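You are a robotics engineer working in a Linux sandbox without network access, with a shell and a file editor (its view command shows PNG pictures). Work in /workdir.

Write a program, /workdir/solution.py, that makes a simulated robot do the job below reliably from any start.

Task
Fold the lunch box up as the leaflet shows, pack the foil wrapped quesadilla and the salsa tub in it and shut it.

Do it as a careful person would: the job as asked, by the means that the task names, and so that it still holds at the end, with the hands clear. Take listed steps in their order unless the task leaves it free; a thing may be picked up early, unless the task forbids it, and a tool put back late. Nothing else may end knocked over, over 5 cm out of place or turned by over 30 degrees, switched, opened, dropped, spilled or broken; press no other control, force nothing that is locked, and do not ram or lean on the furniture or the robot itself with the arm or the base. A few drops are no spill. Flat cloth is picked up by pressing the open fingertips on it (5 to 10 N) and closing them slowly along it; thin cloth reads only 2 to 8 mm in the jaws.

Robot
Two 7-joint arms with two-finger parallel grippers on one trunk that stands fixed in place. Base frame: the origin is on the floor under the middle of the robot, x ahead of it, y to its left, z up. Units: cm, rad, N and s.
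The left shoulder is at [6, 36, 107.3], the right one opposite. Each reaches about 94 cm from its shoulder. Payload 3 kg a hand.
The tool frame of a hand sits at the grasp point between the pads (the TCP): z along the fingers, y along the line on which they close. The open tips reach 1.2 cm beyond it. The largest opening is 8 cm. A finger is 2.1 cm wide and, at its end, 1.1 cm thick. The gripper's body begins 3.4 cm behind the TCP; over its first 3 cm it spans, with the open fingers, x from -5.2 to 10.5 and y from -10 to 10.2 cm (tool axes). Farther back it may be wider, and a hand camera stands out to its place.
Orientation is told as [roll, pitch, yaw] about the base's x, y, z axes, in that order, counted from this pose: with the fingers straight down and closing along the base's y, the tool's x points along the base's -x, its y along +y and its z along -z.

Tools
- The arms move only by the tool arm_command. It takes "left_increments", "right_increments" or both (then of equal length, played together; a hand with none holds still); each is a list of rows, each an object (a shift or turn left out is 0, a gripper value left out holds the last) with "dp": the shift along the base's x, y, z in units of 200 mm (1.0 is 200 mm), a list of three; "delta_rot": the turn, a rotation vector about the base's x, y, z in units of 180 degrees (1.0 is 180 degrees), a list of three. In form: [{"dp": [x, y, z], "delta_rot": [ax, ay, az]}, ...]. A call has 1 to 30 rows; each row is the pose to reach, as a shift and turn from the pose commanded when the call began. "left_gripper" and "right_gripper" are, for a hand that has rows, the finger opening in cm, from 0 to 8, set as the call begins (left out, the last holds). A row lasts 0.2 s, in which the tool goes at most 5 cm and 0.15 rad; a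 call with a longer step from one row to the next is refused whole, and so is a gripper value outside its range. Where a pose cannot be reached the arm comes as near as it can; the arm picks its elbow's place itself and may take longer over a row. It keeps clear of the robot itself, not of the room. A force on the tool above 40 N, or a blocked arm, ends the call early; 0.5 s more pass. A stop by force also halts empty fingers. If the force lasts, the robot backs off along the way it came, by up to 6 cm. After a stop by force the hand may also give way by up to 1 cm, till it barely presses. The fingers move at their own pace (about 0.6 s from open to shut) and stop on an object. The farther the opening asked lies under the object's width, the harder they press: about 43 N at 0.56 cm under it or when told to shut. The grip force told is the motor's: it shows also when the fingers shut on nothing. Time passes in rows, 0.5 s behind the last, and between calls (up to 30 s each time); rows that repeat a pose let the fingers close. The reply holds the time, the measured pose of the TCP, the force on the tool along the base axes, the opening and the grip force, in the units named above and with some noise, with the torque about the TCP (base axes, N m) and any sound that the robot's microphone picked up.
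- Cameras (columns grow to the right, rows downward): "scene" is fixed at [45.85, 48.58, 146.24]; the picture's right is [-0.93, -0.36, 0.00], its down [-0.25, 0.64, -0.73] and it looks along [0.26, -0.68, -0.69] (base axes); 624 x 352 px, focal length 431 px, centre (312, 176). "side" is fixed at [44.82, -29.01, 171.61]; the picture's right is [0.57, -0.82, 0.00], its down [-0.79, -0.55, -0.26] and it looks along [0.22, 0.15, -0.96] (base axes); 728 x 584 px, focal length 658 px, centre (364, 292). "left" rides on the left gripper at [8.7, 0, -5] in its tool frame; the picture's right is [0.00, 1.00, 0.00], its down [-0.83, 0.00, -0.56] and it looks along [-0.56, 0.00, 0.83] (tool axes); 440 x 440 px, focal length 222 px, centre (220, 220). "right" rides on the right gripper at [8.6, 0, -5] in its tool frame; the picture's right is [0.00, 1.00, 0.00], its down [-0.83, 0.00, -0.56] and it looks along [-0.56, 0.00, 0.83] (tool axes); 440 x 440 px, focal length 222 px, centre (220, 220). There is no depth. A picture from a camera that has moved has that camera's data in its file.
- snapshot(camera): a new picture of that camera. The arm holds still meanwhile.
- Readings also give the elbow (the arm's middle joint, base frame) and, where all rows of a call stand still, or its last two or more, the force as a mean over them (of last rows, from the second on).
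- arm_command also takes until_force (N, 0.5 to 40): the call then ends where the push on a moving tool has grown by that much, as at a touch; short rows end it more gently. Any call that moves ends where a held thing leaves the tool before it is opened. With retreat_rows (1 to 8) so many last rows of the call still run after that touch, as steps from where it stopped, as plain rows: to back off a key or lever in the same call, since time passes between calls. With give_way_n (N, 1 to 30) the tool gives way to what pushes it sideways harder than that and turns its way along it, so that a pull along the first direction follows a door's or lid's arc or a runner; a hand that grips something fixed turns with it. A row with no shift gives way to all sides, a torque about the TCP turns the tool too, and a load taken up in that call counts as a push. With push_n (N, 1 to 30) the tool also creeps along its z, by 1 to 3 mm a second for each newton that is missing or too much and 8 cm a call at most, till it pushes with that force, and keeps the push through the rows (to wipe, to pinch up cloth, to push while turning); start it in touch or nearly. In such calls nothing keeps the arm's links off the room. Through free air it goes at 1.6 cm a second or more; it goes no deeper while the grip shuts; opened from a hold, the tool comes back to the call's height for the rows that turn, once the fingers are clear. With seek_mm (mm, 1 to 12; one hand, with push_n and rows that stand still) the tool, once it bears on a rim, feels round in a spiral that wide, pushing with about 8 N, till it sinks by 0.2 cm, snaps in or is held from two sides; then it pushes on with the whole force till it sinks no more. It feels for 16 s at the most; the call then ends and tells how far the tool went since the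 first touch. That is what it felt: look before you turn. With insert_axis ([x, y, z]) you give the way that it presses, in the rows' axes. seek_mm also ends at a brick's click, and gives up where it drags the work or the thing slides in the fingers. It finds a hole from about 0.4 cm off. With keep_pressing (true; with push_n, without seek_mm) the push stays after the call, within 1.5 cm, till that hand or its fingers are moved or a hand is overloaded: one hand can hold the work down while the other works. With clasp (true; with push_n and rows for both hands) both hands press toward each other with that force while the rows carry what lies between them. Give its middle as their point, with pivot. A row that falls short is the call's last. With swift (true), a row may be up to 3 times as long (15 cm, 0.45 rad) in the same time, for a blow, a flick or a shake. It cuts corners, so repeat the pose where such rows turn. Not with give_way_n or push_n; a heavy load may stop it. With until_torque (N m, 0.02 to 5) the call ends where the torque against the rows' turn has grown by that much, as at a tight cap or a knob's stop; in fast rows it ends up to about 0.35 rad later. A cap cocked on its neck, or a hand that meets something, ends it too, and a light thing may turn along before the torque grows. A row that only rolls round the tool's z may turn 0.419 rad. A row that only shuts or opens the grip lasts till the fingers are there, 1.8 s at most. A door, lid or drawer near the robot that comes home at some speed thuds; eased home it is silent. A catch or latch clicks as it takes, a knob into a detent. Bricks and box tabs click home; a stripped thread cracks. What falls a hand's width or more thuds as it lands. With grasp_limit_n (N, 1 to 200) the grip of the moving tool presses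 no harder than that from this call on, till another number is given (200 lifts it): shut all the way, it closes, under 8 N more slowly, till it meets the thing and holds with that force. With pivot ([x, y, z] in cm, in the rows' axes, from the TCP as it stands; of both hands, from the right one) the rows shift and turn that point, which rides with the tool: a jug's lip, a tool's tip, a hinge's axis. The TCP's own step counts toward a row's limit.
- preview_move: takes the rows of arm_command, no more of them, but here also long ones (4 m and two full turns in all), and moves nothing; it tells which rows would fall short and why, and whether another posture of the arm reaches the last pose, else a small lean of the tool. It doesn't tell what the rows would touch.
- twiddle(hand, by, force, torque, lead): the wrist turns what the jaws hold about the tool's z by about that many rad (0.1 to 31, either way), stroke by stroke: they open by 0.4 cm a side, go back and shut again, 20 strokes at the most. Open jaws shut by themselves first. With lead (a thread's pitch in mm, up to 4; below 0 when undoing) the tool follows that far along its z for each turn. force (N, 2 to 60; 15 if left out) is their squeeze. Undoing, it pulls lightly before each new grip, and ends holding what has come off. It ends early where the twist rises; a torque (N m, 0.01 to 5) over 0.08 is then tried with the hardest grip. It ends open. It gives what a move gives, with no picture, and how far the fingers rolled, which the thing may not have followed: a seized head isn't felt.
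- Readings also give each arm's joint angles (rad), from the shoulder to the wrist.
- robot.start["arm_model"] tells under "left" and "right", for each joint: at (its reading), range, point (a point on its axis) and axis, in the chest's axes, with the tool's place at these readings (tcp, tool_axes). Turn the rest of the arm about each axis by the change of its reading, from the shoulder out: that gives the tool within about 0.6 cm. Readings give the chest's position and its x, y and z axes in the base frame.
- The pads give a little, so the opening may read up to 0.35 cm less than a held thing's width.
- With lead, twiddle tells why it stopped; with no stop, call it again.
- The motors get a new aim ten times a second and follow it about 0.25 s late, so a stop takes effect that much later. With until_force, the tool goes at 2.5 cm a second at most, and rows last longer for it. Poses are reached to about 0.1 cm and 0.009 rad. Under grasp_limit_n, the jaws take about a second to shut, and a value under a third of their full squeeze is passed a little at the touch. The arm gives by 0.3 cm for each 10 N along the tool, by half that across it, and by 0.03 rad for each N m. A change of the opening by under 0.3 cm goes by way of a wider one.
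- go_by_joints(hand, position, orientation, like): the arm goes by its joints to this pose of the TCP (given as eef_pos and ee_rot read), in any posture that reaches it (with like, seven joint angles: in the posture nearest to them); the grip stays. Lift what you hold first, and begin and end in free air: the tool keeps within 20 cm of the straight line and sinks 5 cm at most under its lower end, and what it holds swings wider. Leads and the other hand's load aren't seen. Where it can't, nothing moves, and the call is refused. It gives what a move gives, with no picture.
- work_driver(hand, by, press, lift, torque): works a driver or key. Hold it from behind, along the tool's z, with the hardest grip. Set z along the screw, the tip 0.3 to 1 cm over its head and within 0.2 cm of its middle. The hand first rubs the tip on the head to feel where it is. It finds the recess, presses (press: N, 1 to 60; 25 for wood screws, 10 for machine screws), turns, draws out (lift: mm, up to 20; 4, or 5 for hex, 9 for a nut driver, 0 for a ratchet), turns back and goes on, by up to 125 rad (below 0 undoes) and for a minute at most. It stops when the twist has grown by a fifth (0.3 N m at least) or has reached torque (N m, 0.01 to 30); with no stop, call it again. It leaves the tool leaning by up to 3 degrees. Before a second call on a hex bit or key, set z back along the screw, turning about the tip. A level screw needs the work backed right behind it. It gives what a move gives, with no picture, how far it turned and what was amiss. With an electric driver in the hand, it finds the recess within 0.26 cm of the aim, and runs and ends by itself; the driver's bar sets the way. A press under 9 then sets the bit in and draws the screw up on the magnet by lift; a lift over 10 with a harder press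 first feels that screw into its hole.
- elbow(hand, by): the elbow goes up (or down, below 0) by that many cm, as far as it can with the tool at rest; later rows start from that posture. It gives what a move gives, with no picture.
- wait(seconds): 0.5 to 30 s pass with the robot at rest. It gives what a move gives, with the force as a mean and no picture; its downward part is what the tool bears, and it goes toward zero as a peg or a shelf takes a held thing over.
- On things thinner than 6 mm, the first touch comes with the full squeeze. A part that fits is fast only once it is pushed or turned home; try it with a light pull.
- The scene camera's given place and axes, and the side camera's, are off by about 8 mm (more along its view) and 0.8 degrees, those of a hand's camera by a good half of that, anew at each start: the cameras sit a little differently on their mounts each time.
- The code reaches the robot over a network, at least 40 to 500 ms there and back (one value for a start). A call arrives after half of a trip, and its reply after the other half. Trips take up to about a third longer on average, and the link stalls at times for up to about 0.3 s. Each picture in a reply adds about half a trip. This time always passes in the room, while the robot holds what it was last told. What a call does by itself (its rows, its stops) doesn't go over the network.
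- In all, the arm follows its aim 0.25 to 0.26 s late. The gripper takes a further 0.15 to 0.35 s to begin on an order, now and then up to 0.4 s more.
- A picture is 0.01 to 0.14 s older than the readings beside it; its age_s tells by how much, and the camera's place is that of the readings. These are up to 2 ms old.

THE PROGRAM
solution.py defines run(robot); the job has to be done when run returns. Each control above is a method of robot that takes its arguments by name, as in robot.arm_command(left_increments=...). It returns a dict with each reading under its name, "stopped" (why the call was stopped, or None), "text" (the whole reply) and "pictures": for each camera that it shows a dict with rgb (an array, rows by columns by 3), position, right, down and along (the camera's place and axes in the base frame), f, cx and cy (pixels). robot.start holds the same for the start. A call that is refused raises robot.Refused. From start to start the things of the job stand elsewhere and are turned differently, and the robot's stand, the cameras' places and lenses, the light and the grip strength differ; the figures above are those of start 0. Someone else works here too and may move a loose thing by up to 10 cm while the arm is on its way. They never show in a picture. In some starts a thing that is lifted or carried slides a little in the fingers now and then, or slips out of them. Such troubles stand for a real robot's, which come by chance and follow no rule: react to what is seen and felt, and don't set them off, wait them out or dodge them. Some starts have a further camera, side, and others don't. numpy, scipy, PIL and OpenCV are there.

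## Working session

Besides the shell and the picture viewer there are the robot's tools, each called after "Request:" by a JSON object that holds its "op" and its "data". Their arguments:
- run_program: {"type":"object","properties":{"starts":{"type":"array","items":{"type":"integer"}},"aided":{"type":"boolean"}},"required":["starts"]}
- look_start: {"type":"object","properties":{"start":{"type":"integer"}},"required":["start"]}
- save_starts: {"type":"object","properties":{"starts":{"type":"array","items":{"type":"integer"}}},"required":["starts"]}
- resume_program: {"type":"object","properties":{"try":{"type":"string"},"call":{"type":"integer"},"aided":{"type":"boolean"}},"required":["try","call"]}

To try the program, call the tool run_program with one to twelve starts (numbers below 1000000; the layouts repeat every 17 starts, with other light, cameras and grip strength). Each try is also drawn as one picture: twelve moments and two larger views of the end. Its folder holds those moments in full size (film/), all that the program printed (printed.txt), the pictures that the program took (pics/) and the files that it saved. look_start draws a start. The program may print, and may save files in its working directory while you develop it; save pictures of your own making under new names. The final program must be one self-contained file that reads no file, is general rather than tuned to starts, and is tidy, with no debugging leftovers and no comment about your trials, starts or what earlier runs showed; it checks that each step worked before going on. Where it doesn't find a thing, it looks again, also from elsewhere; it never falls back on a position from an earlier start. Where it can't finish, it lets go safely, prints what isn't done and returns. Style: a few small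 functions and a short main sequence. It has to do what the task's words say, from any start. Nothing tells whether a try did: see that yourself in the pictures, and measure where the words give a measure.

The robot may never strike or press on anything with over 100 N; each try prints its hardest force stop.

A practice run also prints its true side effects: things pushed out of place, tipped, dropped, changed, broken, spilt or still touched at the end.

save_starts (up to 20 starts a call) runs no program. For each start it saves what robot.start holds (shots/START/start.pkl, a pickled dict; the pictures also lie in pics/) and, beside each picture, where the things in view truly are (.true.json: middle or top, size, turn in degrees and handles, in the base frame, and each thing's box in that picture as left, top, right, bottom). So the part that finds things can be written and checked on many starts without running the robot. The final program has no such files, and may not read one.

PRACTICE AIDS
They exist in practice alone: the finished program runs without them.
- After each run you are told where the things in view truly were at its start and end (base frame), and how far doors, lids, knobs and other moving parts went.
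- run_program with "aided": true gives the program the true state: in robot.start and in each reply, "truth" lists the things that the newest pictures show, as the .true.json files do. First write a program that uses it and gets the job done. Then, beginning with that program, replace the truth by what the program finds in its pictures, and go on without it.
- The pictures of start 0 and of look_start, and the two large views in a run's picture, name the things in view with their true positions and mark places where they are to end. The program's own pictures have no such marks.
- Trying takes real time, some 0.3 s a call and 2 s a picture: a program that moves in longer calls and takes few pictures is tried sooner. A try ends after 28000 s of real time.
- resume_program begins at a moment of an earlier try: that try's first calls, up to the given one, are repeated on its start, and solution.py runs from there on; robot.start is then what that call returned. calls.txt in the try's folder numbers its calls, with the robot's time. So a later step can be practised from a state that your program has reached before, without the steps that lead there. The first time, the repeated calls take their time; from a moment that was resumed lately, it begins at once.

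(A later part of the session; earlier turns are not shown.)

```bash
cd /workdir; cat src/c_job.py; cat src/probe.py; cat mkd.sh mk2.sh st.sh res.sh
```

```text
# ---------------------------------------------------------------- keeping track of things

class Job(Rig):
    """The robot with what it knows of the table, the box and the food, and what each hand holds."""

    def __init__(self, robot):
        super().__init__(robot)
        self.sight, self.box = Sight(), Thing('lunch box', lunch_box())
        self.food = Thing('quesadilla', QUESADILLA), Thing('salsa tub', TUB)
        self.pictures, self.packed = [], []
        self.holder = self.grip = self.carried = self.edge = self.right_end = None

    def at(self, x, y):
        """The frame of a box that stands there, square to the robot."""
        return Frame((x, y, self.sight.table), -90)

    def frame(self, arm):
        return self.box.frame.of(arm)

    def snap(self, *arms, gap=0.):
        pictures = []
        for arm in arms:
            self.call('snapshot', camera=arm.name)
            pictures.append(Picture(self.reply['pictures'][arm.name], arm.name, gap))
        return pictures

    def survey(self):
        """Pictures the table all round from above."""
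        def pose(arm, camera):
            return self.at(50, -10).of(arm).pose((19, 0, 28), hand(camera))
        for arm in self.arms:
            arm.fly(pose(arm, 270), grip=None if self.carried else 8)
        self.pictures = []
        for camera in (200, 270, 450, 360):
            self.play({arm: [pose(arm, 360), pose(arm, camera)] if camera == 450 else [pose(arm, camera)]
                       for arm in self.arms})
            self.pictures += self.snap(*self.arms)

    def find_box(self, pictures, creases=(), spread=40, **options):
        box = self.box
        yaws = np.arange(-spread, spread, 4) + (box.frame.yaw if box.frame else 0)
        box.frame = self.sight.search(box, pictures, yaws)[1]
        check(self.sight.fit(box, pictures, creases, **options) > .5, 'the box is not in sight')

    def find_food(self, food, pictures):
        """Searches all of the table that the right arm serves, except where the box is."""
        blocked = [c[0] for c in self.box.corners(self.box.frame, self.box.folds) if c[..., 2].min() < self.sight.table + 1]
        blocked.append(np.array([(0, 10), (120, 10), (120, 60), (0, 60)]))
        yaws, before = range(0, 360, 10) if food is self.food[0] else [0], food.frame
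        for _ in range(3):
            score, food.frame = self.sight.search(food, pictures, yaws, blocked)
            if score > .55 and self.sight.fit(food, pictures, reaches=(8, 5, 4)) > .55:
                return
            blocked.append(food.corners(food.frame, food.folds)[0][0])
        food.frame = before
        raise Failed(f'the {food.name} is not in sight')

    def park(self, arm):
        arm.fly(self.at(52, -10).of(arm).pose((23, 0, 23), hand(0)))

    def view(self, arm, u=15., rise=True):
        x, y, _ = self.box.frame.origin
        arm.fly(self.at(np.clip(x + 2, 44, 56), y).of(arm).pose((u, 0, 23), hand(0)), elbow_out=1 - arm.side, rise=rise)

    def look(self, arm, expected=None, fly=True):
        """Measures where the box is, and the creases for which an angle is expected."""
        if fly:
            self.view(arm)
        self.box.folds.update(expected or {})
        check(self.sight.fit(self.box, self.snap(arm), list(expected or ())) > .5, 'the box is not as expected')
        return self.frame(arm)


# ---------------------------------------------------------------- DEV PROBE
import pickle, sys
np.set_printoptions(precision=2, suppress=True, linewidth=200)
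LOG = open('log.txt', 'w'); TRUTH = {}; FRESH = set(); COUNT = [0]; LAST = {}
def say(*a): print(*a, file=LOG, flush=True)
def note(r):
    t = r.get('truth')
    if t:
        if isinstance(t, dict): t = t.get('things', t)
        TRUTH.update({x['name']: x for x in t}); FRESH.clear(); FRESH.update(x['name'] for x in t)
def abbr(n): return ''.join(w[0] for w in n[10:].split()).upper() if n != 'lunch box lid' else 'LID'
def truebox(): t = TRUTH['lunch box']; return Frame([*t['centre'][:2], 74.], t['yaw'])
def angles():
    if 'lunch box' not in TRUTH: return ''
    b = TRUTH['lunch box']
    return ' '.join(f"{abbr(n)}={t['now']:.0f}{'' if n in FRESH else '?'}" for n, t in sorted(TRUTH.items()) if 'now' in t and abs(t['now']) > 1.5) + f" @{b['centre'][0]},{b['centre'][1]},{b['yaw']:.0f}" + (f" tilt{b['tilt']}" if b['tilt'] else '')
def caller():
    f = sys._getframe(2)
    while f.f_back and (f.f_code.co_qualname.startswith(('Rig.', 'Arm.', '_', 'Job.snap', 'Job.look', 'Job.view', 'Job.park', 'Job.find', 'grip_card', 'lift_off', 'stand_on')) or f.f_code.co_name[0] == '<'): f = f.f_back
    return f'{f.f_code.co_name}:{f.f_lineno-f.f_code.co_firstlineno}'
_call0 = Rig.call
def _call(self, control, **a):
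    if not COUNT[0]: note(self.robot.start)
    where = caller()
    try: stopped = _call0(self, control, **a)
    except Failed as e: say('   REFUSED', where, str(e)[:300]); raise
    COUNT[0] += 1; r = self.reply; note(r); o = f'[{COUNT[0]}] {where}'; f = lambda v, n=2: ' '.join(f'{x:.{n}f}' for x in v)
    for arm in self.arms:
        p, F = arm.pose[0], arm.force
        if arm.name in LAST and np.linalg.norm(p-LAST[arm.name][0]) < .05 and np.linalg.norm(F) < 2.5 and abs(arm.gap-LAST[arm.name][1]) < .2: continue
        LAST[arm.name] = p, arm.gap
        if 'lunch box' in TRUTH: B = truebox().of(arm); p, F = B.local(p), F @ B.axes
        o += f' {arm.name[0]}[{f(p, 1)}] F[{f(F, 1)}] g{arm.gap:.2f}'
        q = arm.reading('joint angles')
        if abs(q[4]) > 2.4 or q[5] < -.45: o += f' q[{f(q, 1)}]'
    extra = [l for l in r['text'].split('\n') if ':' not in l[:22] and not l.startswith(('left_', 'right_', 'stops so far')) and 'joints allow' not in l and l]
    say(o, '|', angles(), *re.findall('heard.*', r['text']))
    if stopped: say('   STOP', stopped[:130], '|', ' '.join(extra)[len(stopped):][:300], *[f(arm.reading('joint angles'), 1) for arm in self.arms if 'blocked' in stopped])
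    elif extra and control == 'arm_command': say('   NOTE', ' '.join(extra)[:300])
    if control == 'snapshot':
        keep = {k: v for k, v in r.items() if k not in ('text', 'truth', 'pictures')}
        pickle.dump(dict(where=where, picture=r['pictures'][a['camera']], camera=a['camera'], reply=keep, truth=dict(TRUTH), fresh=set(FRESH)), open(f'look{COUNT[0]:03d}.pkl', 'wb'))
    return stopped
Rig.call = _call

OVERRIDE = False; RETRY = True
NAMES={'front':'front wall','back':'back wall','lid':'lid','tuck':'tuck flap',**{f'{s} {a}':f'{s} {b}' for s in('left','right') for a,b in (('side','outer wall'),('rim','wall top'),('inner','inner wall'),('front ear','front ear'),('back ear','back ear'),('wing','lid wing'))}}
def truefold(c): return TRUTH.get('lunch box '+NAMES[c], {}).get('now', 0.)
_fit0 = Sight.fit
def _fit(self, thing, pictures, creases=(), **k):
    prior = dict(frame=(*thing.frame.origin, thing.frame.yaw), folds=dict(thing.folds), creases=list(creases), error=dict(self.error), wood=dict(self.wood), table=self.table, thing=thing.name, options=k)
    pickle.dump(prior, open(f'fit{COUNT[0]:03d}_{thing.name[:4]}.pkl', 'wb'))
    q = _fit0(self, thing, pictures, creases, **k); n = {'quesadilla': 'foil wrapped quesadilla'}.get(thing.name, thing.name); t = TRUTH.get(n)
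    o = f'   FIT {caller()} {thing.name} q={q:.2f}'
    if t:
        B = Frame([*t['centre'][:2], 74.], t['yaw']); o += f" err {B.local(thing.frame.origin)} {wrap(thing.frame.yaw-B.yaw):.1f}{'' if n in FRESH else '?'} prior {B.local(np.array(prior['frame'][:3]))[:2]}"
        o += ''.join(f' {c} {thing.folds[c]:.0f}/{truefold(c):.0f}' for c in creases)
        if OVERRIDE and n == 'lunch box' and len(pictures) == 1:
            thing.frame = Frame([*t['centre'][:2], self.table], t['yaw']); thing.folds.update({c: truefold(c) for c in creases}); q = .9
    else: o += f' at {thing.frame.origin} {wrap(thing.frame.yaw):.0f} ' + ''.join(f' {c} {thing.folds[c]:.0f}' for c in creases)
    say(o); return q
Sight.fit = _fit
_Failed0 = Failed.__init__
def _Failed(self, *a): _Failed0(self, *a); say('   FAILED', caller(), str(a[0])[:200])
Failed.__init__ = _Failed
_attempt0 = attempt
STATE = None; STEP = [-1]; LAST_STEP = 99
def fr(f): return None if f is None else (*map(float, f.origin), float(f.yaw))
def state_of(job):
    S = job.sight
    return dict(step=STEP[0], call=COUNT[0], error={k: v.tolist() for k, v in S.error.items()}, wood={k: float(v) for k, v in S.wood.items()}, table=float(S.table),
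                box=fr(job.box.frame), folds={k: float(v) for k, v in job.box.folds.items()}, food=[fr(f.frame) for f in job.food], edge=job.edge and float(job.edge), right_end=job.right_end and float(job.right_end),
                holder=job.holder and job.holder.name, grip=next((n for n in ('CARRYING', 'LEANING', 'UPRIGHT', 'LOCKED') if globals()[n] is job.grip), None), packed=len(job.packed),
                aims={a.name: (a.aim[0].tolist(), a.aim[1].tolist()) for a in job.arms}, readings={k: np.asarray(v).tolist() for k, v in job.reply.items() if k.startswith(('left_', 'right_'))})
def restore(job, s):
    S = job.sight; S.error = {k: np.array(v) for k, v in s['error'].items()}; S.wood, S.table = s['wood'], s['table']; F = lambda f: Frame(f[:3], f[3])
    job.box.frame = F(s['box']); job.box.folds.update(s['folds']); job.edge, job.right_end = s['edge'], s['right_end']
    for f, x in zip(job.food, s['food']): f.frame = F(x)
    job.holder = s['holder'] and getattr(job, s['holder']); job.grip = s['grip'] and globals()[s['grip']]; job.packed = list(job.food[:s['packed']]); COUNT[0] = s['call']
    for a in job.arms: a.aim = tuple(map(np.array, s['aims'][a.name]))
    note(job.robot.start)
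_Rig0 = Rig.__init__
def _Rig(self, robot):
    if STATE:
        robot.start = {**STATE['readings'], 'time_s': 0, 'arm_model': STATE['arm_model'], 'chest position': [0, 0, 107.3], **robot.start}
    _Rig0(self, robot)
Rig.__init__ = _Rig
def attempt(job, step, *a):
    STEP[0] += 1
    if STATE and STEP[0] < STATE['step'] or STEP[0] > LAST_STEP: return
    if STATE and STEP[0] == STATE['step']: restore(job, STATE)
    open(f'state{STEP[0]:02d}.txt', 'w').write(repr({**state_of(job), 'arm_model': job.robot.start['arm_model']}))
    say('==', STEP[0], step.__name__, 't', job.reply['time_s'])
    if RETRY: return _attempt0(job, step, *a)
    try: step(job, *a)
    except Failed as e: return e
#!/bin/bash
cd /workdir; ./mk2.sh src/a_core.py src/b_sight.py src/c_job.py src/d_steps.py src/probe.py "$@"
#!/bin/bash
cd /workdir; cat "$@" > solution.py; python3 -m py_compile solution.py
#!/bin/bash
# st.sh RUN STEP [grep pattern]: that step's log, compact
sed -n "/^== $2 /,/^== $(($2+1)) /p" /workdir/runs/$1/log.txt | grep -E "${3:-.}" | sed -E "${4:-}" | sed -E 's/\?//g; s/the commanded pose.*//' | cut -c1-230
#!/bin/bash
# res.sh RUN STEP [LAST_STEP] [extra files]: build a dev solution that starts at that step of that run
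cd /workdir; (echo "STATE = $(cat runs/$1/state$(printf %02d $2).txt)"; echo "LAST_STEP = ${3:-99}") > /tmp/state.py; ./mkd.sh /tmp/state.py "${@:4}"; grep -o "'call': [0-9]*" /tmp/state.py
```

```bash
cd /workdir; sed -n 1,340p src/d_steps.py
```

```text
# ---------------------------------------------------------------- fingers on the card

def face(crease, flat, up, a, r):
    """The point r from the crease on the outside of a panel that is folded by a, and the outside's normal."""
    normal = sind(a) * flat - cosd(a) * up
    return crease + r * (cosd(a) * flat + sind(a) * up) + .15 * normal, normal


def bearing(frame, contact, turn, gap=0., toward=None, overlap=0.):
    """The pose in which a fingertip bears on a panel: the one that lies toward a direction, or else both, shut."""
    point, normal = contact
    sides = (-1, 1) if toward is None else (np.sign(turn[:, 1] @ toward),)
    finger = np.array([(x, k * (gap / 2 + back * (1.1 + .41 * d)), 1.2 - d)
                       for k in sides for x in (-1, 1) for back in (0, 1) for d in (0, 1.6)])
    tip = np.array([0, np.mean(sides) * (gap / 2 + (1.1 + .41 * overlap if overlap else .55)), 1.2 - overlap])
    return frame.pose(point + normal * ((tip - finger) @ turn.T @ normal).max(), turn, tip)


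def standing(frame, u, v, w, turn):
    """The pose with the fingertips over (u, v) and their lowest corner at w."""
    return frame.pose((u, v, w + .9 * abs(turn[2, 0])), turn)


def on_front(frame, u, lean, fold, depth=2.2, tipped=0.):
    """The pose that grips the front wall at this fold, with the floor tipped up about its back crease."""
    foot, a = np.array([u, 5.27 - 10.54 * cosd(tipped), .15 + 10.54 * sind(tipped)]), fold + tipped
    return frame.pose(foot + (4.93 - depth) * np.array([0, -cosd(a), sind(a)]), rot(X, 90 - a) @ hand(0, lean))


def grip_card(arm):
    arm.stay(grip=0)
    check(.12 < arm.gap < .6, 'the card is not in the fingers')


def stand_on(arm, frame, u, v, turn, newtons):
    arm.reach(standing(frame, u, v, .8, turn))
    arm.press(newtons)


def lift_off(arm, height=0.):
    arm.shift(1.6 * Z, step=.5)
    if height:
        arm.shift(height * Z)


# ---------------------------------------------------------------- making room

def feel_table(job):
    arm = job.left
    x, y, _ = max(job.box.frame.point(PRESS_POINTS.reshape(-1, 3)), key=lambda point: -abs(point[1] + 3))
    arm.fly(job.at(x, y).of(arm).pose((0, 0, 2), hand(0)), 10 * Z, 0, elbow_out=3)
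    arm.stay(10, push_n=5)
    check(arm.force[2] > 2.5, 'the table was not felt')
    job.sight.table = arm.pose[0][2] - 1.5
    lift_off(arm)
    job.park(arm)


def get_bearings(job):
    """Finds the blank, then learns from it the table's height and how the cameras sit."""
    job.survey()
    job.sight.learn_wood(job.pictures)
    job.find_box(job.pictures, spread=180, calibrate=True)
    feel_table(job)
    job.find_box(job.pictures, spread=8, calibrate=True)
    job.edge, job.right_end = job.sight.table_sides(job.pictures)
    for food in job.food:
        job.find_food(food, job.pictures)


def grasp_turn(job, food):
    """The turn of the hand that closes across the food and keeps best clear of the wall beside the table."""
    def cost(option):
        camera, skew = option
        outline = np.array([(10.5, 0, 0), (-5.2, 0, 0), (2.2, 10.2, 0), (2.2, -10.2, 0), (-2.2, 10.2, 0), (-2.2, -10.2, 0)])
        beyond = job.right_end + 1 - food.frame.origin[1] - (outline @ hand(camera)[1]).min()
        return max(beyond, 0) + abs(skew) / 15 * (food is job.food[0]) + abs(camera - 180) / 200
    skews = range(-30, 31, 15) if food is job.food[0] else range(0, 180, 15)
    options = [(food.frame.yaw % 180 + half + skew, skew) for half in (0, 180, 360) for skew in skews]
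    return hand(min((option for option in options if 95 < option[0] < 395), key=cost)[0])


def pick(job, food):
    """Takes the food by its upper part, so that the hand need not go deep into the box."""
    arm = job.right
    if job.carried is food and arm.gap > 3:
        return
    job.carried = None

    def pose(height):
        return food.frame.point((0, 0, height)), grasp_turn(job, food)

    def still_there():
        return job.sight.fills_outline(food, *job.snap(arm, gap=arm.gap))
    for _ in range(5):
        before = food.frame.origin
        arm.fly(pose(11), 3 * Z, 7.4)
        job.find_food(food, job.snap(arm))
        if np.linalg.norm(food.frame.origin - before) > 2.5:
            continue
        arm.reach(pose(4), step=3)
        if arm.feel(pose(food.height + .25)) and still_there():
            arm.stay(3, grip=0, grasp_limit_n=15)
            if 3.5 < arm.gap < 5.2:
                job.carried = food
                return arm.shift(4 * Z, step=2)
            arm.stay(grip=7.4)
    raise Failed(f'the {food.name} is not in the fingers')


def put(job, pose):
    """Lowers the food until it stands, and lets go."""
    arm, food = job.right, job.carried
    check(arm.gap > 3, f'the {food.name} slipped out')
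    arm.feel(pose)
    check(arm.gap > 3 and arm.pose[0][2] < pose[0][2] + 1.3, f'the {food.name} met something on its way down')
    arm.stay(grip=arm.gap + .6, grasp_limit_n=200)
    job.carried = None
    arm.shift(4 * Z, step=1.5)


def set_aside(job, food):
    """Moves food that lies within the sweep of the flaps to a free place by the table's right end."""
    sight = job.sight
    if not job.carried and food.corners(food.frame, food.folds)[0][..., 1].max() < -36.5:
        return
    free = np.uint8(sight.map(job.pictures, 0, like_wood) > .4)
    for thing in job.food:
        outline = thing.corners(thing.frame, thing.folds)[0][0]
        cv2.fillConvexPoly(free, sight.cells(outline), int(thing is food), shift=4)
        cv2.polylines(free, [sight.cells(outline)], True, int(thing is food), 7 if thing is food else 1, shift=4)
    y = max(job.right_end + 12, -43)
    room = cv2.distanceTransform(free, cv2.DIST_L2, 3)[:, np.searchsorted(sight.ys, y)] * sight.CELL
    x = sight.xs[(10 * np.minimum(room, 6.5) - abs(sight.xs - 50)).argmax()]
    pick(job, food)
    food.frame = Frame((x, y, sight.table), 0)
    job.right.move((food.frame.point((0, 0, 6)), hand(180)), (food.frame.point((0, 0, 4)), hand(180)), step=3)
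    job.snap(job.right)
    put(job, (food.frame.point((0, 0, food.height + .2)), hand(180)))
    job.right.shift(6 * Z)
    job.find_food(food, job.snap(job.right))


PRESS_POINTS = np.array([[(-12.5, 3, 0), (12.5, 3, 0)], [(0, -7.5, 0), (0, 17.5, 0)],
                         [(-12, -3, 0), (5, 16, 0)], [(12, -3, 0), (-5, 16, 0)]])


def drag(job, goal):
    """Two fingertips pull the blank along. It slips under them, so they go a quarter farther than it should."""
    start, middle = job.box.frame, np.array([0, 4, 0])
    turn = np.clip(1.25 * wrap(goal.yaw - start.yaw), -50, 50)
    shift = 1.25 * (goal.point(middle) - start.point(middle))

    def frame_at(f):
        yaw = start.yaw + f * turn
        return Frame(start.point(middle) + f * shift - rot(Z, yaw) @ middle, yaw)

    def azimuth(pair):
        return np.degrees(np.arctan2(*(pair[0] - pair[1])[1::-1]))

    def awkward(pair):
        nearest = min(frame_at(f).point(pair)[:, 0].min() for f in (0, 1))
        return abs(wrap(start.yaw + azimuth(pair) + turn / 2 - 82)) + 20 * max(0, job.edge + 3 - nearest)
    pair = min([*PRESS_POINTS, *PRESS_POINTS[:, ::-1]], key=awkward)

    def pose(arm, f, w):
        frame, point = frame_at(f), pair[job.arms.index(arm)]
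        lean = np.clip(56 - frame.point(point)[0], 0, 18)
        upright = frame.axes @ hand(azimuth(pair) + 90 + 90 * arm.side)
        return Frame(frame.point(point), 0).pose((0, 0, w + sind(lean)), rot(Y, lean) @ upright)
    for arm in job.arms:
        arm.fly(pose(arm, 0, 8), grip=0, elbow_out=3 - 4 * arm.side)
    job.play({arm: [pose(arm, 0, .7)] for arm in job.arms}, step=2)
    job.play({arm: [arm.aim] * 5 for arm in job.arms}, push_n=5)
    job.box.frame = frame_at(.5)
    with suppress(Failed):
        job.play({arm: [pose(arm, f, arm.aim[0][2] - pose(arm, 0, 0)[0][2]) for f in np.linspace(0, 1, 8)[1:]]
                  for arm in job.arms}, step=.7, push_n=5)
        job.box.frame = frame_at(.8)
    job.play({arm: [(arm.aim[0] + (0, -arm.side * out, up), arm.aim[1]) for out, up in ((0, .3), (0, .6), (0, 2), (0, 8), (5, 22))]
              for arm in job.arms})


def bring_to_edge(job):
    """Turns the blank in the open, then lays it with its front wall over the table's edge."""
    for _ in range(12):
        for arm in job.arms:
            job.view(arm)
        job.find_box(job.snap(*job.arms), ('front', 'back') if job.box.folds['front'] else ())
        goal, (u, v, _) = job.at(job.edge + 7.2, -9), job.at(job.edge + 7.2, -9).local(job.box.frame.origin)
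        turn = abs(wrap(goal.yaw - job.box.frame.yaw))
        if turn < 4 and abs(u) < 1.5 and abs(v) < .8:
            return
        drag(job, goal if turn < 25 else job.at(max(job.edge + 13, 40), -11))
    raise Failed('the blank does not follow the fingers')


# ---------------------------------------------------------------- front and back walls

def lift_front(job):
    """The right hand holds the blank down while a pad of the left lifts the overhanging wall, then grips it."""
    left, right = job.arms
    frame, turn = job.frame(left), rot(X, 17) @ hand(0, -8)

    def pad(a, overlap, bite, gap=7.):
        r = 4.93 - bite
        edge = face(np.array([6.1, -5.27, .15]), -Y, Z, a, r)[0]
        return frame.pose(edge + overlap * rot(X, 17) @ -Z, turn, (0, -np.sign(turn[1, 1]) * gap / 2, 1.2))
    left.fly(pad(0, -3.5, -2.5), 6 * Z, 7, elbow_out=7)
    right.fly(standing(job.frame(right), 6, 5.8, 4, hand(0, -6)), 4 * Z, 8, elbow_out=7)
    right.reach(standing(job.frame(right), 6, 5.8, .8, hand(0, -6)))
    left.reach(*[pad(0, 1.2, bite) for bite in (-1.5, -.6, .4)], step=.5)
    right.press(26)
    job.box.frame = Frame(frame.point((0, .5, 0)), frame.yaw)
    frame = job.frame(left)
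    lifting = (0, 1.2, 0), (12, 1.2, .2), (25, 1.2, .15), (40, 1.63, .1), (60, 2.2, .1)
    left.move(*[pad(a, *keyed(a, lifting)) for a in (3, 7, 12, 18, 25, 32, 39, 46, 53, 60, 67)], step=1)
    for gap in (4.5, 2, 0):
        left.move(pad(69, 2.2, 0, max(gap, .3)), grip=gap)
    check(.12 < left.gap < .6, 'the front wall is not in the fingers')


def raise_front(job):
    """Creases the back wall by tipping the floor up, and folds the front wall far over so that it stays up."""
    left, right = job.arms
    bring_to_edge(job)
    lift_front(job)
    frame, turn = job.frame(right), hand(270, 30)

    def wall(fold, tipped=0):
        return on_front(frame.of(left), 6.1, -8, fold, tipped=tipped)
    lift_off(right)
    right.move(standing(frame, 11.4, 12, 3, hand(0)), standing(frame, 11.4, 12, 3, turn), standing(frame, 11.4, 7.8, 1.5, turn))
    stand_on(right, frame, 11.4, 7.8, turn, 14)
    left.move(*[wall(69 - a, a) for a in (*range(0, 69, 4), *range(60, 19, -5))], step=1.5)
    lift_off(right)
    right.move(standing(frame, 11.4, 10, 8, turn), standing(frame, 11.4, 20, 14, turn))
    left.move(wall(65, 5), wall(80, 2.5), wall(88, 2))
    left.move(wall(90), wall(90), grip=1)
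    left.reach(wall(90))
    grip_card(left)
    left.move(*[wall(a) for a in (95, 100, 105, 110, 114, 118, *range(112, 71, -8))], step=1.5)
    left.let_go()
    job.look(right, dict(front=60, back=19))
    check(job.box.folds['front'] > 45 and job.box.folds['back'] > 9, 'the walls did not take their creases')


def raise_back(job):
    """The left hand pins a side flap while the right sweeps the lid, and with it the back wall, far over."""
    left, right = job.arms
    frame, turn, start = job.frame(right), hand(270, 20), job.box.folds['back']
    crease = np.array([3.5, 5.27, .15])

    def by_edge(a, overlap, behind=0):
        return frame.pose(face(crease + behind * Y, Y, Z, a, 19.7)[0], turn, (1, 0, 1.2 - overlap))

    def by_face(a, r=None):
        return frame.pose(face(crease, Y, Z, a, r or np.interp(a, (75, 110, 140), (17.7, 16, 12)))[0], turn, (1, 0, 1.2))
    left.fly(standing(frame.of(left), 17, 0, 4, hand(0, -8)), 7 * Z, 6, elbow_out=5)
    stand_on(left, frame.of(left), 17, 0, hand(0, -8), 20)
    overlap = np.clip(19.7 * sind(start) - 1.5, 1.5, 4)
    right.fly(frame.offset(by_edge(start, 0), (8, 0, 12)), grip=0)
    right.fly(by_edge(start, -3, 1.5), 5 * Z)
    right.move(by_edge(start, overlap, 1.5))
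    right.move(*[by_edge(a, np.interp(a, (start, 70), (overlap, 2))) for a in np.linspace(start, 70, 12)],
               *[by_face(a) for a in range(75, 141, 5)], step=2.5)
    right.move(by_face(146), step=.5)
    right.move(*[by_face(a) for a in range(140, 64, -5)], by_face(65, 23), step=3)
    lift_off(left, 9)
    job.look(right, dict(front=60, back=70, lid=0))
    check(job.box.folds['back'] > 55, 'the back wall does not stay up')


# ---------------------------------------------------------------- ears and side walls

# Grips on the front wall: the place along it, the hand's lean, the wall's fold, the depth and the elbow's place.
CARRYING, LEANING, UPRIGHT = (5.2, -4, 80, 2.2, 7), (5.2, -29, 82, 2.2, None), (3.6, -2, 80, 2.2, 8)
LOCKED = (4.2, -33, 88, 1.8, -2)


def release(job):
    if job.holder:
        job.holder.let_go(7)
        job.box.folds['front'] = 88 if job.grip is LOCKED else 62
        job.holder = job.grip = None


def swing_front(job, fold):
    """Turns the holder about the front crease till the wall stands at this fold."""
    frame, (p, R) = job.box.frame, job.holder.aim
    crease, turn = frame.point((0, -5.27, .15)), frame.axes @ rot(X, job.box.folds['front'] - fold) @ frame.axes.T
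    job.holder.move((crease + turn @ (p - crease), turn @ R), turn=.06)
    job.box.folds['front'] = fold


def take_hold(job, arm, grip):
    (u, lean, fold, depth, *posture), frame = grip, job.frame(arm)
    first, via, gap = (fold, frame.axes @ (5, -5, 4), 3) if grip is LOCKED else (76, 3 * Z, 6)
    arm.fly(on_front(frame, u, lean, first, -1), via, gap, *posture)
    arm.reach(on_front(frame, u, lean, first, depth), step=2)
    if gap > 3:
        arm.stay(grip=3)
    grip_card(arm)
    arm.shift(max(arm.force[2] - 2, 0) / 33 * Z)
    job.holder, job.grip, job.box.folds['front'] = arm, grip, first
    swing_front(job, fold)


def carry_box(job, goal):
    start, (p, R) = job.box.frame, job.holder.aim
    end = goal.point(start.local(p)), goal.axes @ start.axes.T @ R
    job.holder.move((p + .4 * Z, R), goal.offset(end, .4 * Z), step=2.5, turn=.08)
    job.holder.move(end, step=.2)
    job.box.frame = goal


def hold_box(job, arm, grip, place):
    """Has the arm hold the box by its front wall at this place. Returns the box's frame for the other arm."""
    goal = job.at(*place)

    def off():
        return np.linalg.norm(job.box.frame.origin - goal.origin) + abs(wrap(job.box.frame.yaw - goal.yaw)) / 3
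    for _ in range(4):
        if (job.holder, job.grip) != (arm, grip) or arm.gap < .12:
            release(job)
            job.park(arm.other)
            job.look(arm, {crease: job.box.folds[crease] for crease in ('front', 'back')})
            take_hold(job, arm, grip if grip is LOCKED or off() < 4 else CARRYING)
        if off() > 2.5:
            carry_box(job, goal)
        if job.grip is grip:
            frame = job.look(arm.other, dict(back=job.box.folds['back']))
            if off() < 2.5:
                return frame
    raise Failed('the box does not stay at its place')


# For each angle of an ear: the hand's camera, lean and roll, and the finger's place along and up the ear.
```

```bash
cd /workdir; sed -n 340,670p src/d_steps.py
```

```text
# For each angle of an ear: the hand's camera, lean and roll, and the finger's place along and up the ear.
BACK_EAR_PAD = ((-18, 5, -30, 0, 4.2, 2.8), (0, 0, -30, 0, 4.1, 2.8), (30, -15, -30, 8, 3.8, 2.7),
                (60, -65, -30, 15, 3.6, 2.7), (90, -75, -28, 20, 3.6, 2.8))
BACK_EAR = (40, -80, -31, 12, 3.6, 2.8), (80, -88, -31, 14, 3.5, 2.8), (120, -95, -26, 20, 3.3, 3), (168, -98, -23, 23, 3.1, 3)
FRONT_EAR = (0, -20, -22, 0, 3.3, 2.2),
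FRONT_EAR_LOCKED = (0, -30, -22, 10, 3.3, 2.6), (70, -60, -22, 20, 3.3, 2.8)


def on_ear(job, arm, wall, a, table, gap=0.):
    camera, lean, roll, r, up = keyed(a, table)
    k, fold = (1 if wall == 'back' else -1), job.box.folds[wall]
    if table is BACK_EAR:
        lean += .35 * (88 - fold) * np.clip(a / 60 - 1, 0, 1)
    contact = face(np.array([8, k * (5.27 + up * cosd(fold)), .15 + up * sind(fold)]), X, rot(X, k * fold) @ Z, a, r)
    return bearing(job.frame(arm), contact, hand(camera, lean, roll), gap, contact[1] if gap else None)


def start_back_ear(job, arm):
    """A pad reaches in behind the ear, under the lid's wing, and turns it out to where shut fingers can get at it."""
    frame = job.frame(arm)
    path = [on_ear(job, arm, 'back', a, BACK_EAR_PAD, 7) for a in (-18, *range(-10, 101, 10), *range(90, 49, -10))]
    arm.fly(frame.offset(path[0], (5, 0, 3)), 5 * Z, 7, elbow_out=4 - 6 * arm.side)
    arm.move(frame.offset(path[0], (2.5, 0, .5)), path[0], step=3)
    arm.move(*path[1:], frame.offset(path[-1], (2, 0, 5.5)), step=1.5)
    job.box.folds[arm.name + ' back ear'] = 50


def fold_ear(job, arm, wall, table, start, top, **posture):
    """Folds an ear over to top; it springs back to about half of that."""
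    frame = job.frame(arm)
    path = [on_ear(job, arm, wall, a, table) for a in np.linspace(start, top, 16)]
    first = frame.offset(path[0], (0, -1.2 * (start == 0), 0))
    arm.fly(frame.offset(first, (3, 0, 6)), grip=0, **posture)
    arm.move(frame.offset(first, (1, 0, 4)), first, step=3)
    arm.move(*path, *path[-3:], step=1.2)
    back = [on_ear(job, arm, wall, a, table) for a in np.linspace(top, .42 * top, 8)]
    arm.move(*back, frame.offset(back[-1], (1, 0, 5)), step=2.5)
    job.box.folds[f'{arm.name} {wall} ear'] = .51 * top


def on_flap(a, r, v):
    return face(np.array([8.33, v, .15]), X, Z, a, r)


def crease_flap(job, arm, folds, top):
    """The holder lifts the box so that a finger gets under the side flap's end, which is then folded up to top."""
    frame, holder, turn, usual = job.frame(arm), job.holder, hand(0, -28), job.box.folds['front']
    swing_front(job, folds[0])
    p, R = holder.aim

    def lifted(f):
        return p + 4.3 * f * Z, frame.axes @ rot(-Y, 6 * f) @ frame.axes.T @ R

    def under(point, overlap):
        return frame.pose(point, turn, (-1, 0, 1.2 - overlap))

    def by_edge(a, overlap, out=0):
        return under((8.33 + 10.75 * cosd(a) + out, -3, .15 + 10.75 * sind(a)), overlap)
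    holder.move(lifted(1), step=1)
    arm.fly(under((21, -3, 6.3), -2), 3 * Z, 0, elbow_out=4 - 6 * arm.side)
    arm.move(under((21, -3, 6.3), 3.5), under((19.7, -3, 6.3), 3.5), step=2)
    fractions = np.linspace(0, 1, 8)
    job.play({arm: [under((19.5 - 2.9 * f ** 1.5, -3, 6.3 + .8 * f), 3.3) for f in fractions],
              holder: [lifted(1 - f) for f in fractions]}, step=.7)
    arm.move(*[by_edge(a, np.interp(a, (40, 70), (3.3, 2))) for a in range(45, 71, 5)], step=1.5)
    swing_front(job, folds[1])
    over = [bearing(frame, on_flap(a, 9, -3), turn) for a in np.linspace(72, top, 6)]
    arm.move(*over, *over[::-1], by_edge(60, 2), by_edge(50, 2), by_edge(42, 2, 1.5), by_edge(42, -5, 1.5), step=1.5)
    swing_front(job, usual)
    job.look(arm, {arm.name + ' side': 45, 'back': job.box.folds['back']})
    check(job.box.folds[arm.name + ' side'] > 30, 'the side flap does not stay up')


def roll_in(job, arm):
    """One finger stands the side flap up and rolls it over the ears, then the other closes on it from outside."""
    frame = job.frame(arm)

    def inner_wall(a):
        rim = min(.75 * a, 70)
        crease = np.array([8.33 - .7 * sind(rim), -.7, 5.24 + .7 * cosd(rim)])
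        contact = face(crease, Z, -X, a, np.interp(a, (90, 145), (3.5, 3.4)))
        return bearing(frame, contact, hand(270, 0, np.interp(a, (40, 100), (20, 4))), 5, -X)
    start = min(job.box.folds[arm.name + ' side'] - 6, 46)
    up = [bearing(frame, on_flap(a, 10.75, -.7), hand(270, 0, 20), 5, -X, 1.6) for a in np.linspace(start, 90, 8)]
    arm.fly(frame.offset(up[0], 1.5 * X), 6 * Z, 5, elbow_out=1 - 3 * arm.side)
    arm.move(*up, step=1.5)
    arm.move(*[inner_wall(a) for a in range(10, 141, 10)], step=1)
    arm.move(frame.pose((8, -.7, 1.9), hand(270, 0, 2)), step=.5)
    for gap in (3.2, 1.4):
        arm.stay(grip=gap)


def click_home(job, arm):
    """Pinches the double wall and presses on its rim with the palm until the tabs click into the floor."""
    pose = job.frame(arm).pose((8, -.7, 1.15), hand(270))
    for _ in range(3):
        arm.reach(pose, step=.3)
        arm.stay(3, grip=.85)
        arm.stay(12, push_n=28)
        arm.stay(3, grip=3)
        if job.clicks >= 2:
            break
        arm.shift(1.5 * Z)
        arm.other.shift(.2 * Z)
        arm.stay(grip=1.4)
    arm.shift(8 * Z)
    check(job.clicks >= 2, 'the tabs did not click home')
    job.box.folds.update({f'{arm.name} {panel}': 90 for panel in ('side', 'rim', 'inner', 'front ear', 'back ear')}, front=88, back=88)


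FIRST_PLACE, SECOND_PLACE, LAST_PLACE = (53, -10), (54, -17), (48, -5)


def fold_right_ears(job):
    arm = job.right
    hold_box(job, job.left, LEANING, FIRST_PLACE)
    if job.box.folds['right back ear'] < 30:
        start_back_ear(job, arm)
    fold_ear(job, arm, 'front', FRONT_EAR, 0, 165, elbow_out=-2)
    job.look(arm, dict(back=job.box.folds['back']))
    fold_ear(job, arm, 'back', BACK_EAR, 30, 165, elbow_out=-12, twist=2)
    job.view(arm, rise=False)


def crease_right_flap(job):
    hold_box(job, job.left, LEANING, FIRST_PLACE)
    crease_flap(job, job.right, (78, 72), 112)


def fold_left_ears(job):
    arm = job.left
    hold_box(job, job.right, UPRIGHT, FIRST_PLACE)
    fold_ear(job, arm, 'front', FRONT_EAR, 0, 145, elbow_out=10)


def lock_right_side(job):
    """The left hand keeps both walls upright, by the back wall and the front ear, while the right rolls its side in."""
    left, right = job.arms
    frame = hold_box(job, right, UPRIGHT, FIRST_PLACE)

    def clamp(u, v, w):
        return frame.pose((u, v, w), hand(180, 75), (-1.05, 3.1, 1.2))
    swing_front(job, 90)
    left.fly(clamp(14, 11, 7.5), 4 * Z, 6.2, elbow_out=4)
    left.move(clamp(8.6, 11, 5.9), clamp(8.6, 6.2, 5.9), step=1.5)
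    left.reach(clamp(8.1, 5.45, 4.9), step=.6)
    left.stay(8, push_n=15, insert_axis=[0, 0, -1], keep_pressing=True)
    release(job)
    job.look(right, {'front': 92, 'back': 87, 'right side': job.box.folds['right side']})
    check(min(job.box.folds['front'], job.box.folds['back']) > 81, 'the walls are not held upright')
    job.clicks = 0
    roll_in(job, right)
    left.stay(3, grip=5.8, push_n=3, insert_axis=[0, 0, -1])
    left.shift(.2 * Z)
    click_home(job, right)
    left.shift(1.5 * Z, step=.5)
    left.move(frame.offset(left.aim, (7, 1, 1)), frame.offset(left.aim, (10, 1, 9)))


def crease_left_flap(job):
    arm = job.left
    hold_box(job, job.right, LOCKED, SECOND_PLACE)
    if job.box.folds['left back ear'] < 30:
        start_back_ear(job, arm)
    fold_ear(job, arm, 'back', BACK_EAR, 35, 163, elbow_out=None)
    fold_ear(job, arm, 'front', FRONT_EAR_LOCKED, 55, 168, elbow_out=10)
    crease_flap(job, arm, (88, 88), 88)


def lock_left_side(job):
    hold_box(job, job.right, LOCKED, SECOND_PLACE)
    job.clicks = 0
    roll_in(job, job.left)
    release(job)
    click_home(job, job.left)


# ---------------------------------------------------------------- packing and shutting

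def place_box(job):
    """Carries the open box to where both hands can get at it from the sides."""
    left = job.left
    hold_box(job, left, LOCKED, LAST_PLACE)
    release(job)
    job.view(left, 17.5)


def pack(job, food):
    arm, (u, v, w) = job.right, ((2.1, -.45, 1.9) if food is job.food[0] else (-2.5, -1.5, 2.1))
    pick(job, food)
    arm.move(job.frame(arm).pose((22, -3, 5), hand(270)))
    job.snap(arm)
    frame = job.look(job.left, fly=False).of(arm)
    arm.move(*[frame.pose(place, hand(270)) for place in ((16, -3, 8), (u, -3, 8), (u, v, 6.8))], step=3)
    put(job, frame.pose((u, v, w), hand(270)))
    job.packed.append(food)
    arm.move(frame.pose((u, -3, 9), hand(270)))
    job.snap(arm)
    arm.move(frame.pose((22, -3, 9), hand(270)))
    job.look(job.left, fly=False)


HINGE = np.array([0, 5.53, 5.18])


def along_lid(a):
    return np.array([0, -sind(a), cosd(a)])


def fold_wing(job, arm):
    """From the side, one finger turns the lid's wing in, and both then pinch it flat against the lid."""
    frame, turn = job.frame(arm), hand(180, 70)
    crease = HINGE + 6.5 * along_lid(-3) + 7.2 * X
    path = [bearing(frame, face(crease, X, -Y, a, 3), turn, 4, -Y) for a in (*range(0, 91, 10), *range(99, 136, 9))]
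    arm.fly(frame.offset(path[0], (5, 1.2, 0)), 6 * Z, 4, elbow_out=2 - 2 * arm.side)
    arm.move(frame.offset(path[0], 1.2 * Y), *path, step=1.5)
    arm.move(*[frame.pose(crease + (-2.5, -.2, 0), turn)] * 6, step=.5, grip=0, grasp_limit_n=15)
    check(.35 < arm.gap < 2.2, 'the wing is not in the fingers')
    job.box.folds[arm.name + ' wing'] = 103


def leave_wing(job, arm):
    arm.stay(grip=5, grasp_limit_n=200)
    arm.move(job.frame(arm).offset(arm.aim, (8, 0, 1)), step=2)


def astride(frame, lid, flap, roll):
    """One finger on the lid and the other on its tuck flap, which that sets to the given fold."""
    turn = rot(X, roll) @ hand(0, -8)
    reach = 10.17 + .15 * np.tan(np.radians(flap / 2)) - 3.5 * sind(flap - 90 + lid - roll) / sind(flap)
    return frame.pose(HINGE + X + reach * along_lid(lid) + .15 * along_lid(lid - 90), turn, (0, np.sign(turn[1, 1]) * 1.75, 1.2))


# For each angle of the lid: the tuck flap's fold and the hand's roll.
SHUTTING = (-3, 110, -30), (60, 112, 15), (68, 110, 14), (76, 100, 9), (84, 92, 3), (91.5, 90, 0)


def fold_wings(job):
    left, right = job.arms
    frame = job.look(left, dict(lid=job.box.folds['lid']))
    top = [frame.pose(HINGE + 3.5 * X + r * along_lid(-3), hand(0, -12)) for r in (15.6, 11.6)]
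    left.fly(top[0], 3 * Z, 4, elbow_out=5)
    left.move(top[1], step=2)
    grip_card(left)
    fold_wing(job, right)
    left.let_go(5, 4)
    left.move(frame.offset(left.aim, 18 * X))
    fold_wing(job, left)
    leave_wing(job, right)


def shut_lid(job):
    """The right hand folds the tuck flap and leads it in behind the front wall; the left holds lid, then box, still."""
    left, right = job.arms
    frame = job.look(right, {'lid': 0})
    crease, turn = HINGE + X + 10.17 * along_lid(-3), rot(X, -30) @ hand(0, -8)
    path = [bearing(frame, face(crease, along_lid(-3), along_lid(87), a, 3.3), turn, 3.5, -Y) for a in range(0, 101, 10)]
    right.fly(frame.offset(path[0], 1.5 * Y), 5 * Z, 3.5)
    right.move(*path, astride(frame, *SHUTTING[0]), step=1.5)
    leave_wing(job, left)
    job.box.folds['tuck'] = 110

    def rim(u, w):
        return job.frame(left).pose((u, -1, w), hand(180, 80), (-1.05, 0, 1.2))

    def close(*angles):
        right.move(*[astride(frame, a, *keyed(a, SHUTTING)) for a in angles], step=1.2)
    left.move(rim(15, 10), step=2.5)
    frame = job.look(left, fly=False).of(right)
    left.move(rim(8.3, 7), step=2.5)
    left.reach(rim(8.15, 5.9))
    left.stay(8, push_n=12, insert_axis=[0, 0, -1], keep_pressing=True)
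    close(*range(0, 51, 5))
    left.find_aim()
    left.move(*[frame.of(left).offset(left.aim, by) for by in ((0, 0, .4), (.3, 0, .8), (8, 0, 3))], step=2)
    close(55, 60, 63, 66, 69, 72, 76, 80, 84, 88, 91.5)
    lift_off(right, 8)
    job.look(right, dict(lid=90, tuck=90))


# ---------------------------------------------------------------- the job

def recover(job):
    """Frees both hands from the box and looks the table over afresh."""
    for arm in job.arms:
        arm.aim = arm.pose
        if arm is job.left or not job.carried:
            arm.stay(grip=max(arm.gap, 3), grasp_limit_n=200)
        arm.shift(Z, step=.5)
        arm.shift(-6 * arm.aim[1][:, 2], step=2)
        arm.shift(max(0, job.sight.table + 24 - arm.aim[0][2]) * Z)
    job.holder = job.grip = None
    if job.edge:
        job.survey()
        job.find_box(job.pictures, [crease for crease, fold in job.box.folds.items() if 5 < fold < 85])
        for food in job.food:
            if food not in (*job.packed, job.carried):
                job.find_food(food, job.pictures)


def attempt(job, step, *arguments):
    """Does a step, with two more tries if it fails. Returns None, or the last problem."""
    problem = None
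    for _ in range(3):
        try:
            if problem:
                recover(job)
            return step(job, *arguments)
        except Failed as failure:
            problem = failure
    return problem


def run(robot):
    job = Job(robot)
    steps = [(get_bearings,), *[(set_aside, food) for food in job.food], (raise_front,), (raise_back,),
             (fold_right_ears,), (crease_right_flap,), (fold_left_ears,), (lock_right_side,),
             (crease_left_flap,), (lock_left_side,), (place_box,), *[(pack, food) for food in job.food],
             (fold_wings,), (shut_lid,)]
    for number, step in enumerate(steps):
        problem = attempt(job, *step)
        if problem:
            print(f'Stopped: {problem}. Not done:', ', '.join(s[0].__name__.replace('_', ' ') for s in steps[number:]))
            return
    print('The lunch box is folded, packed and shut.')
```

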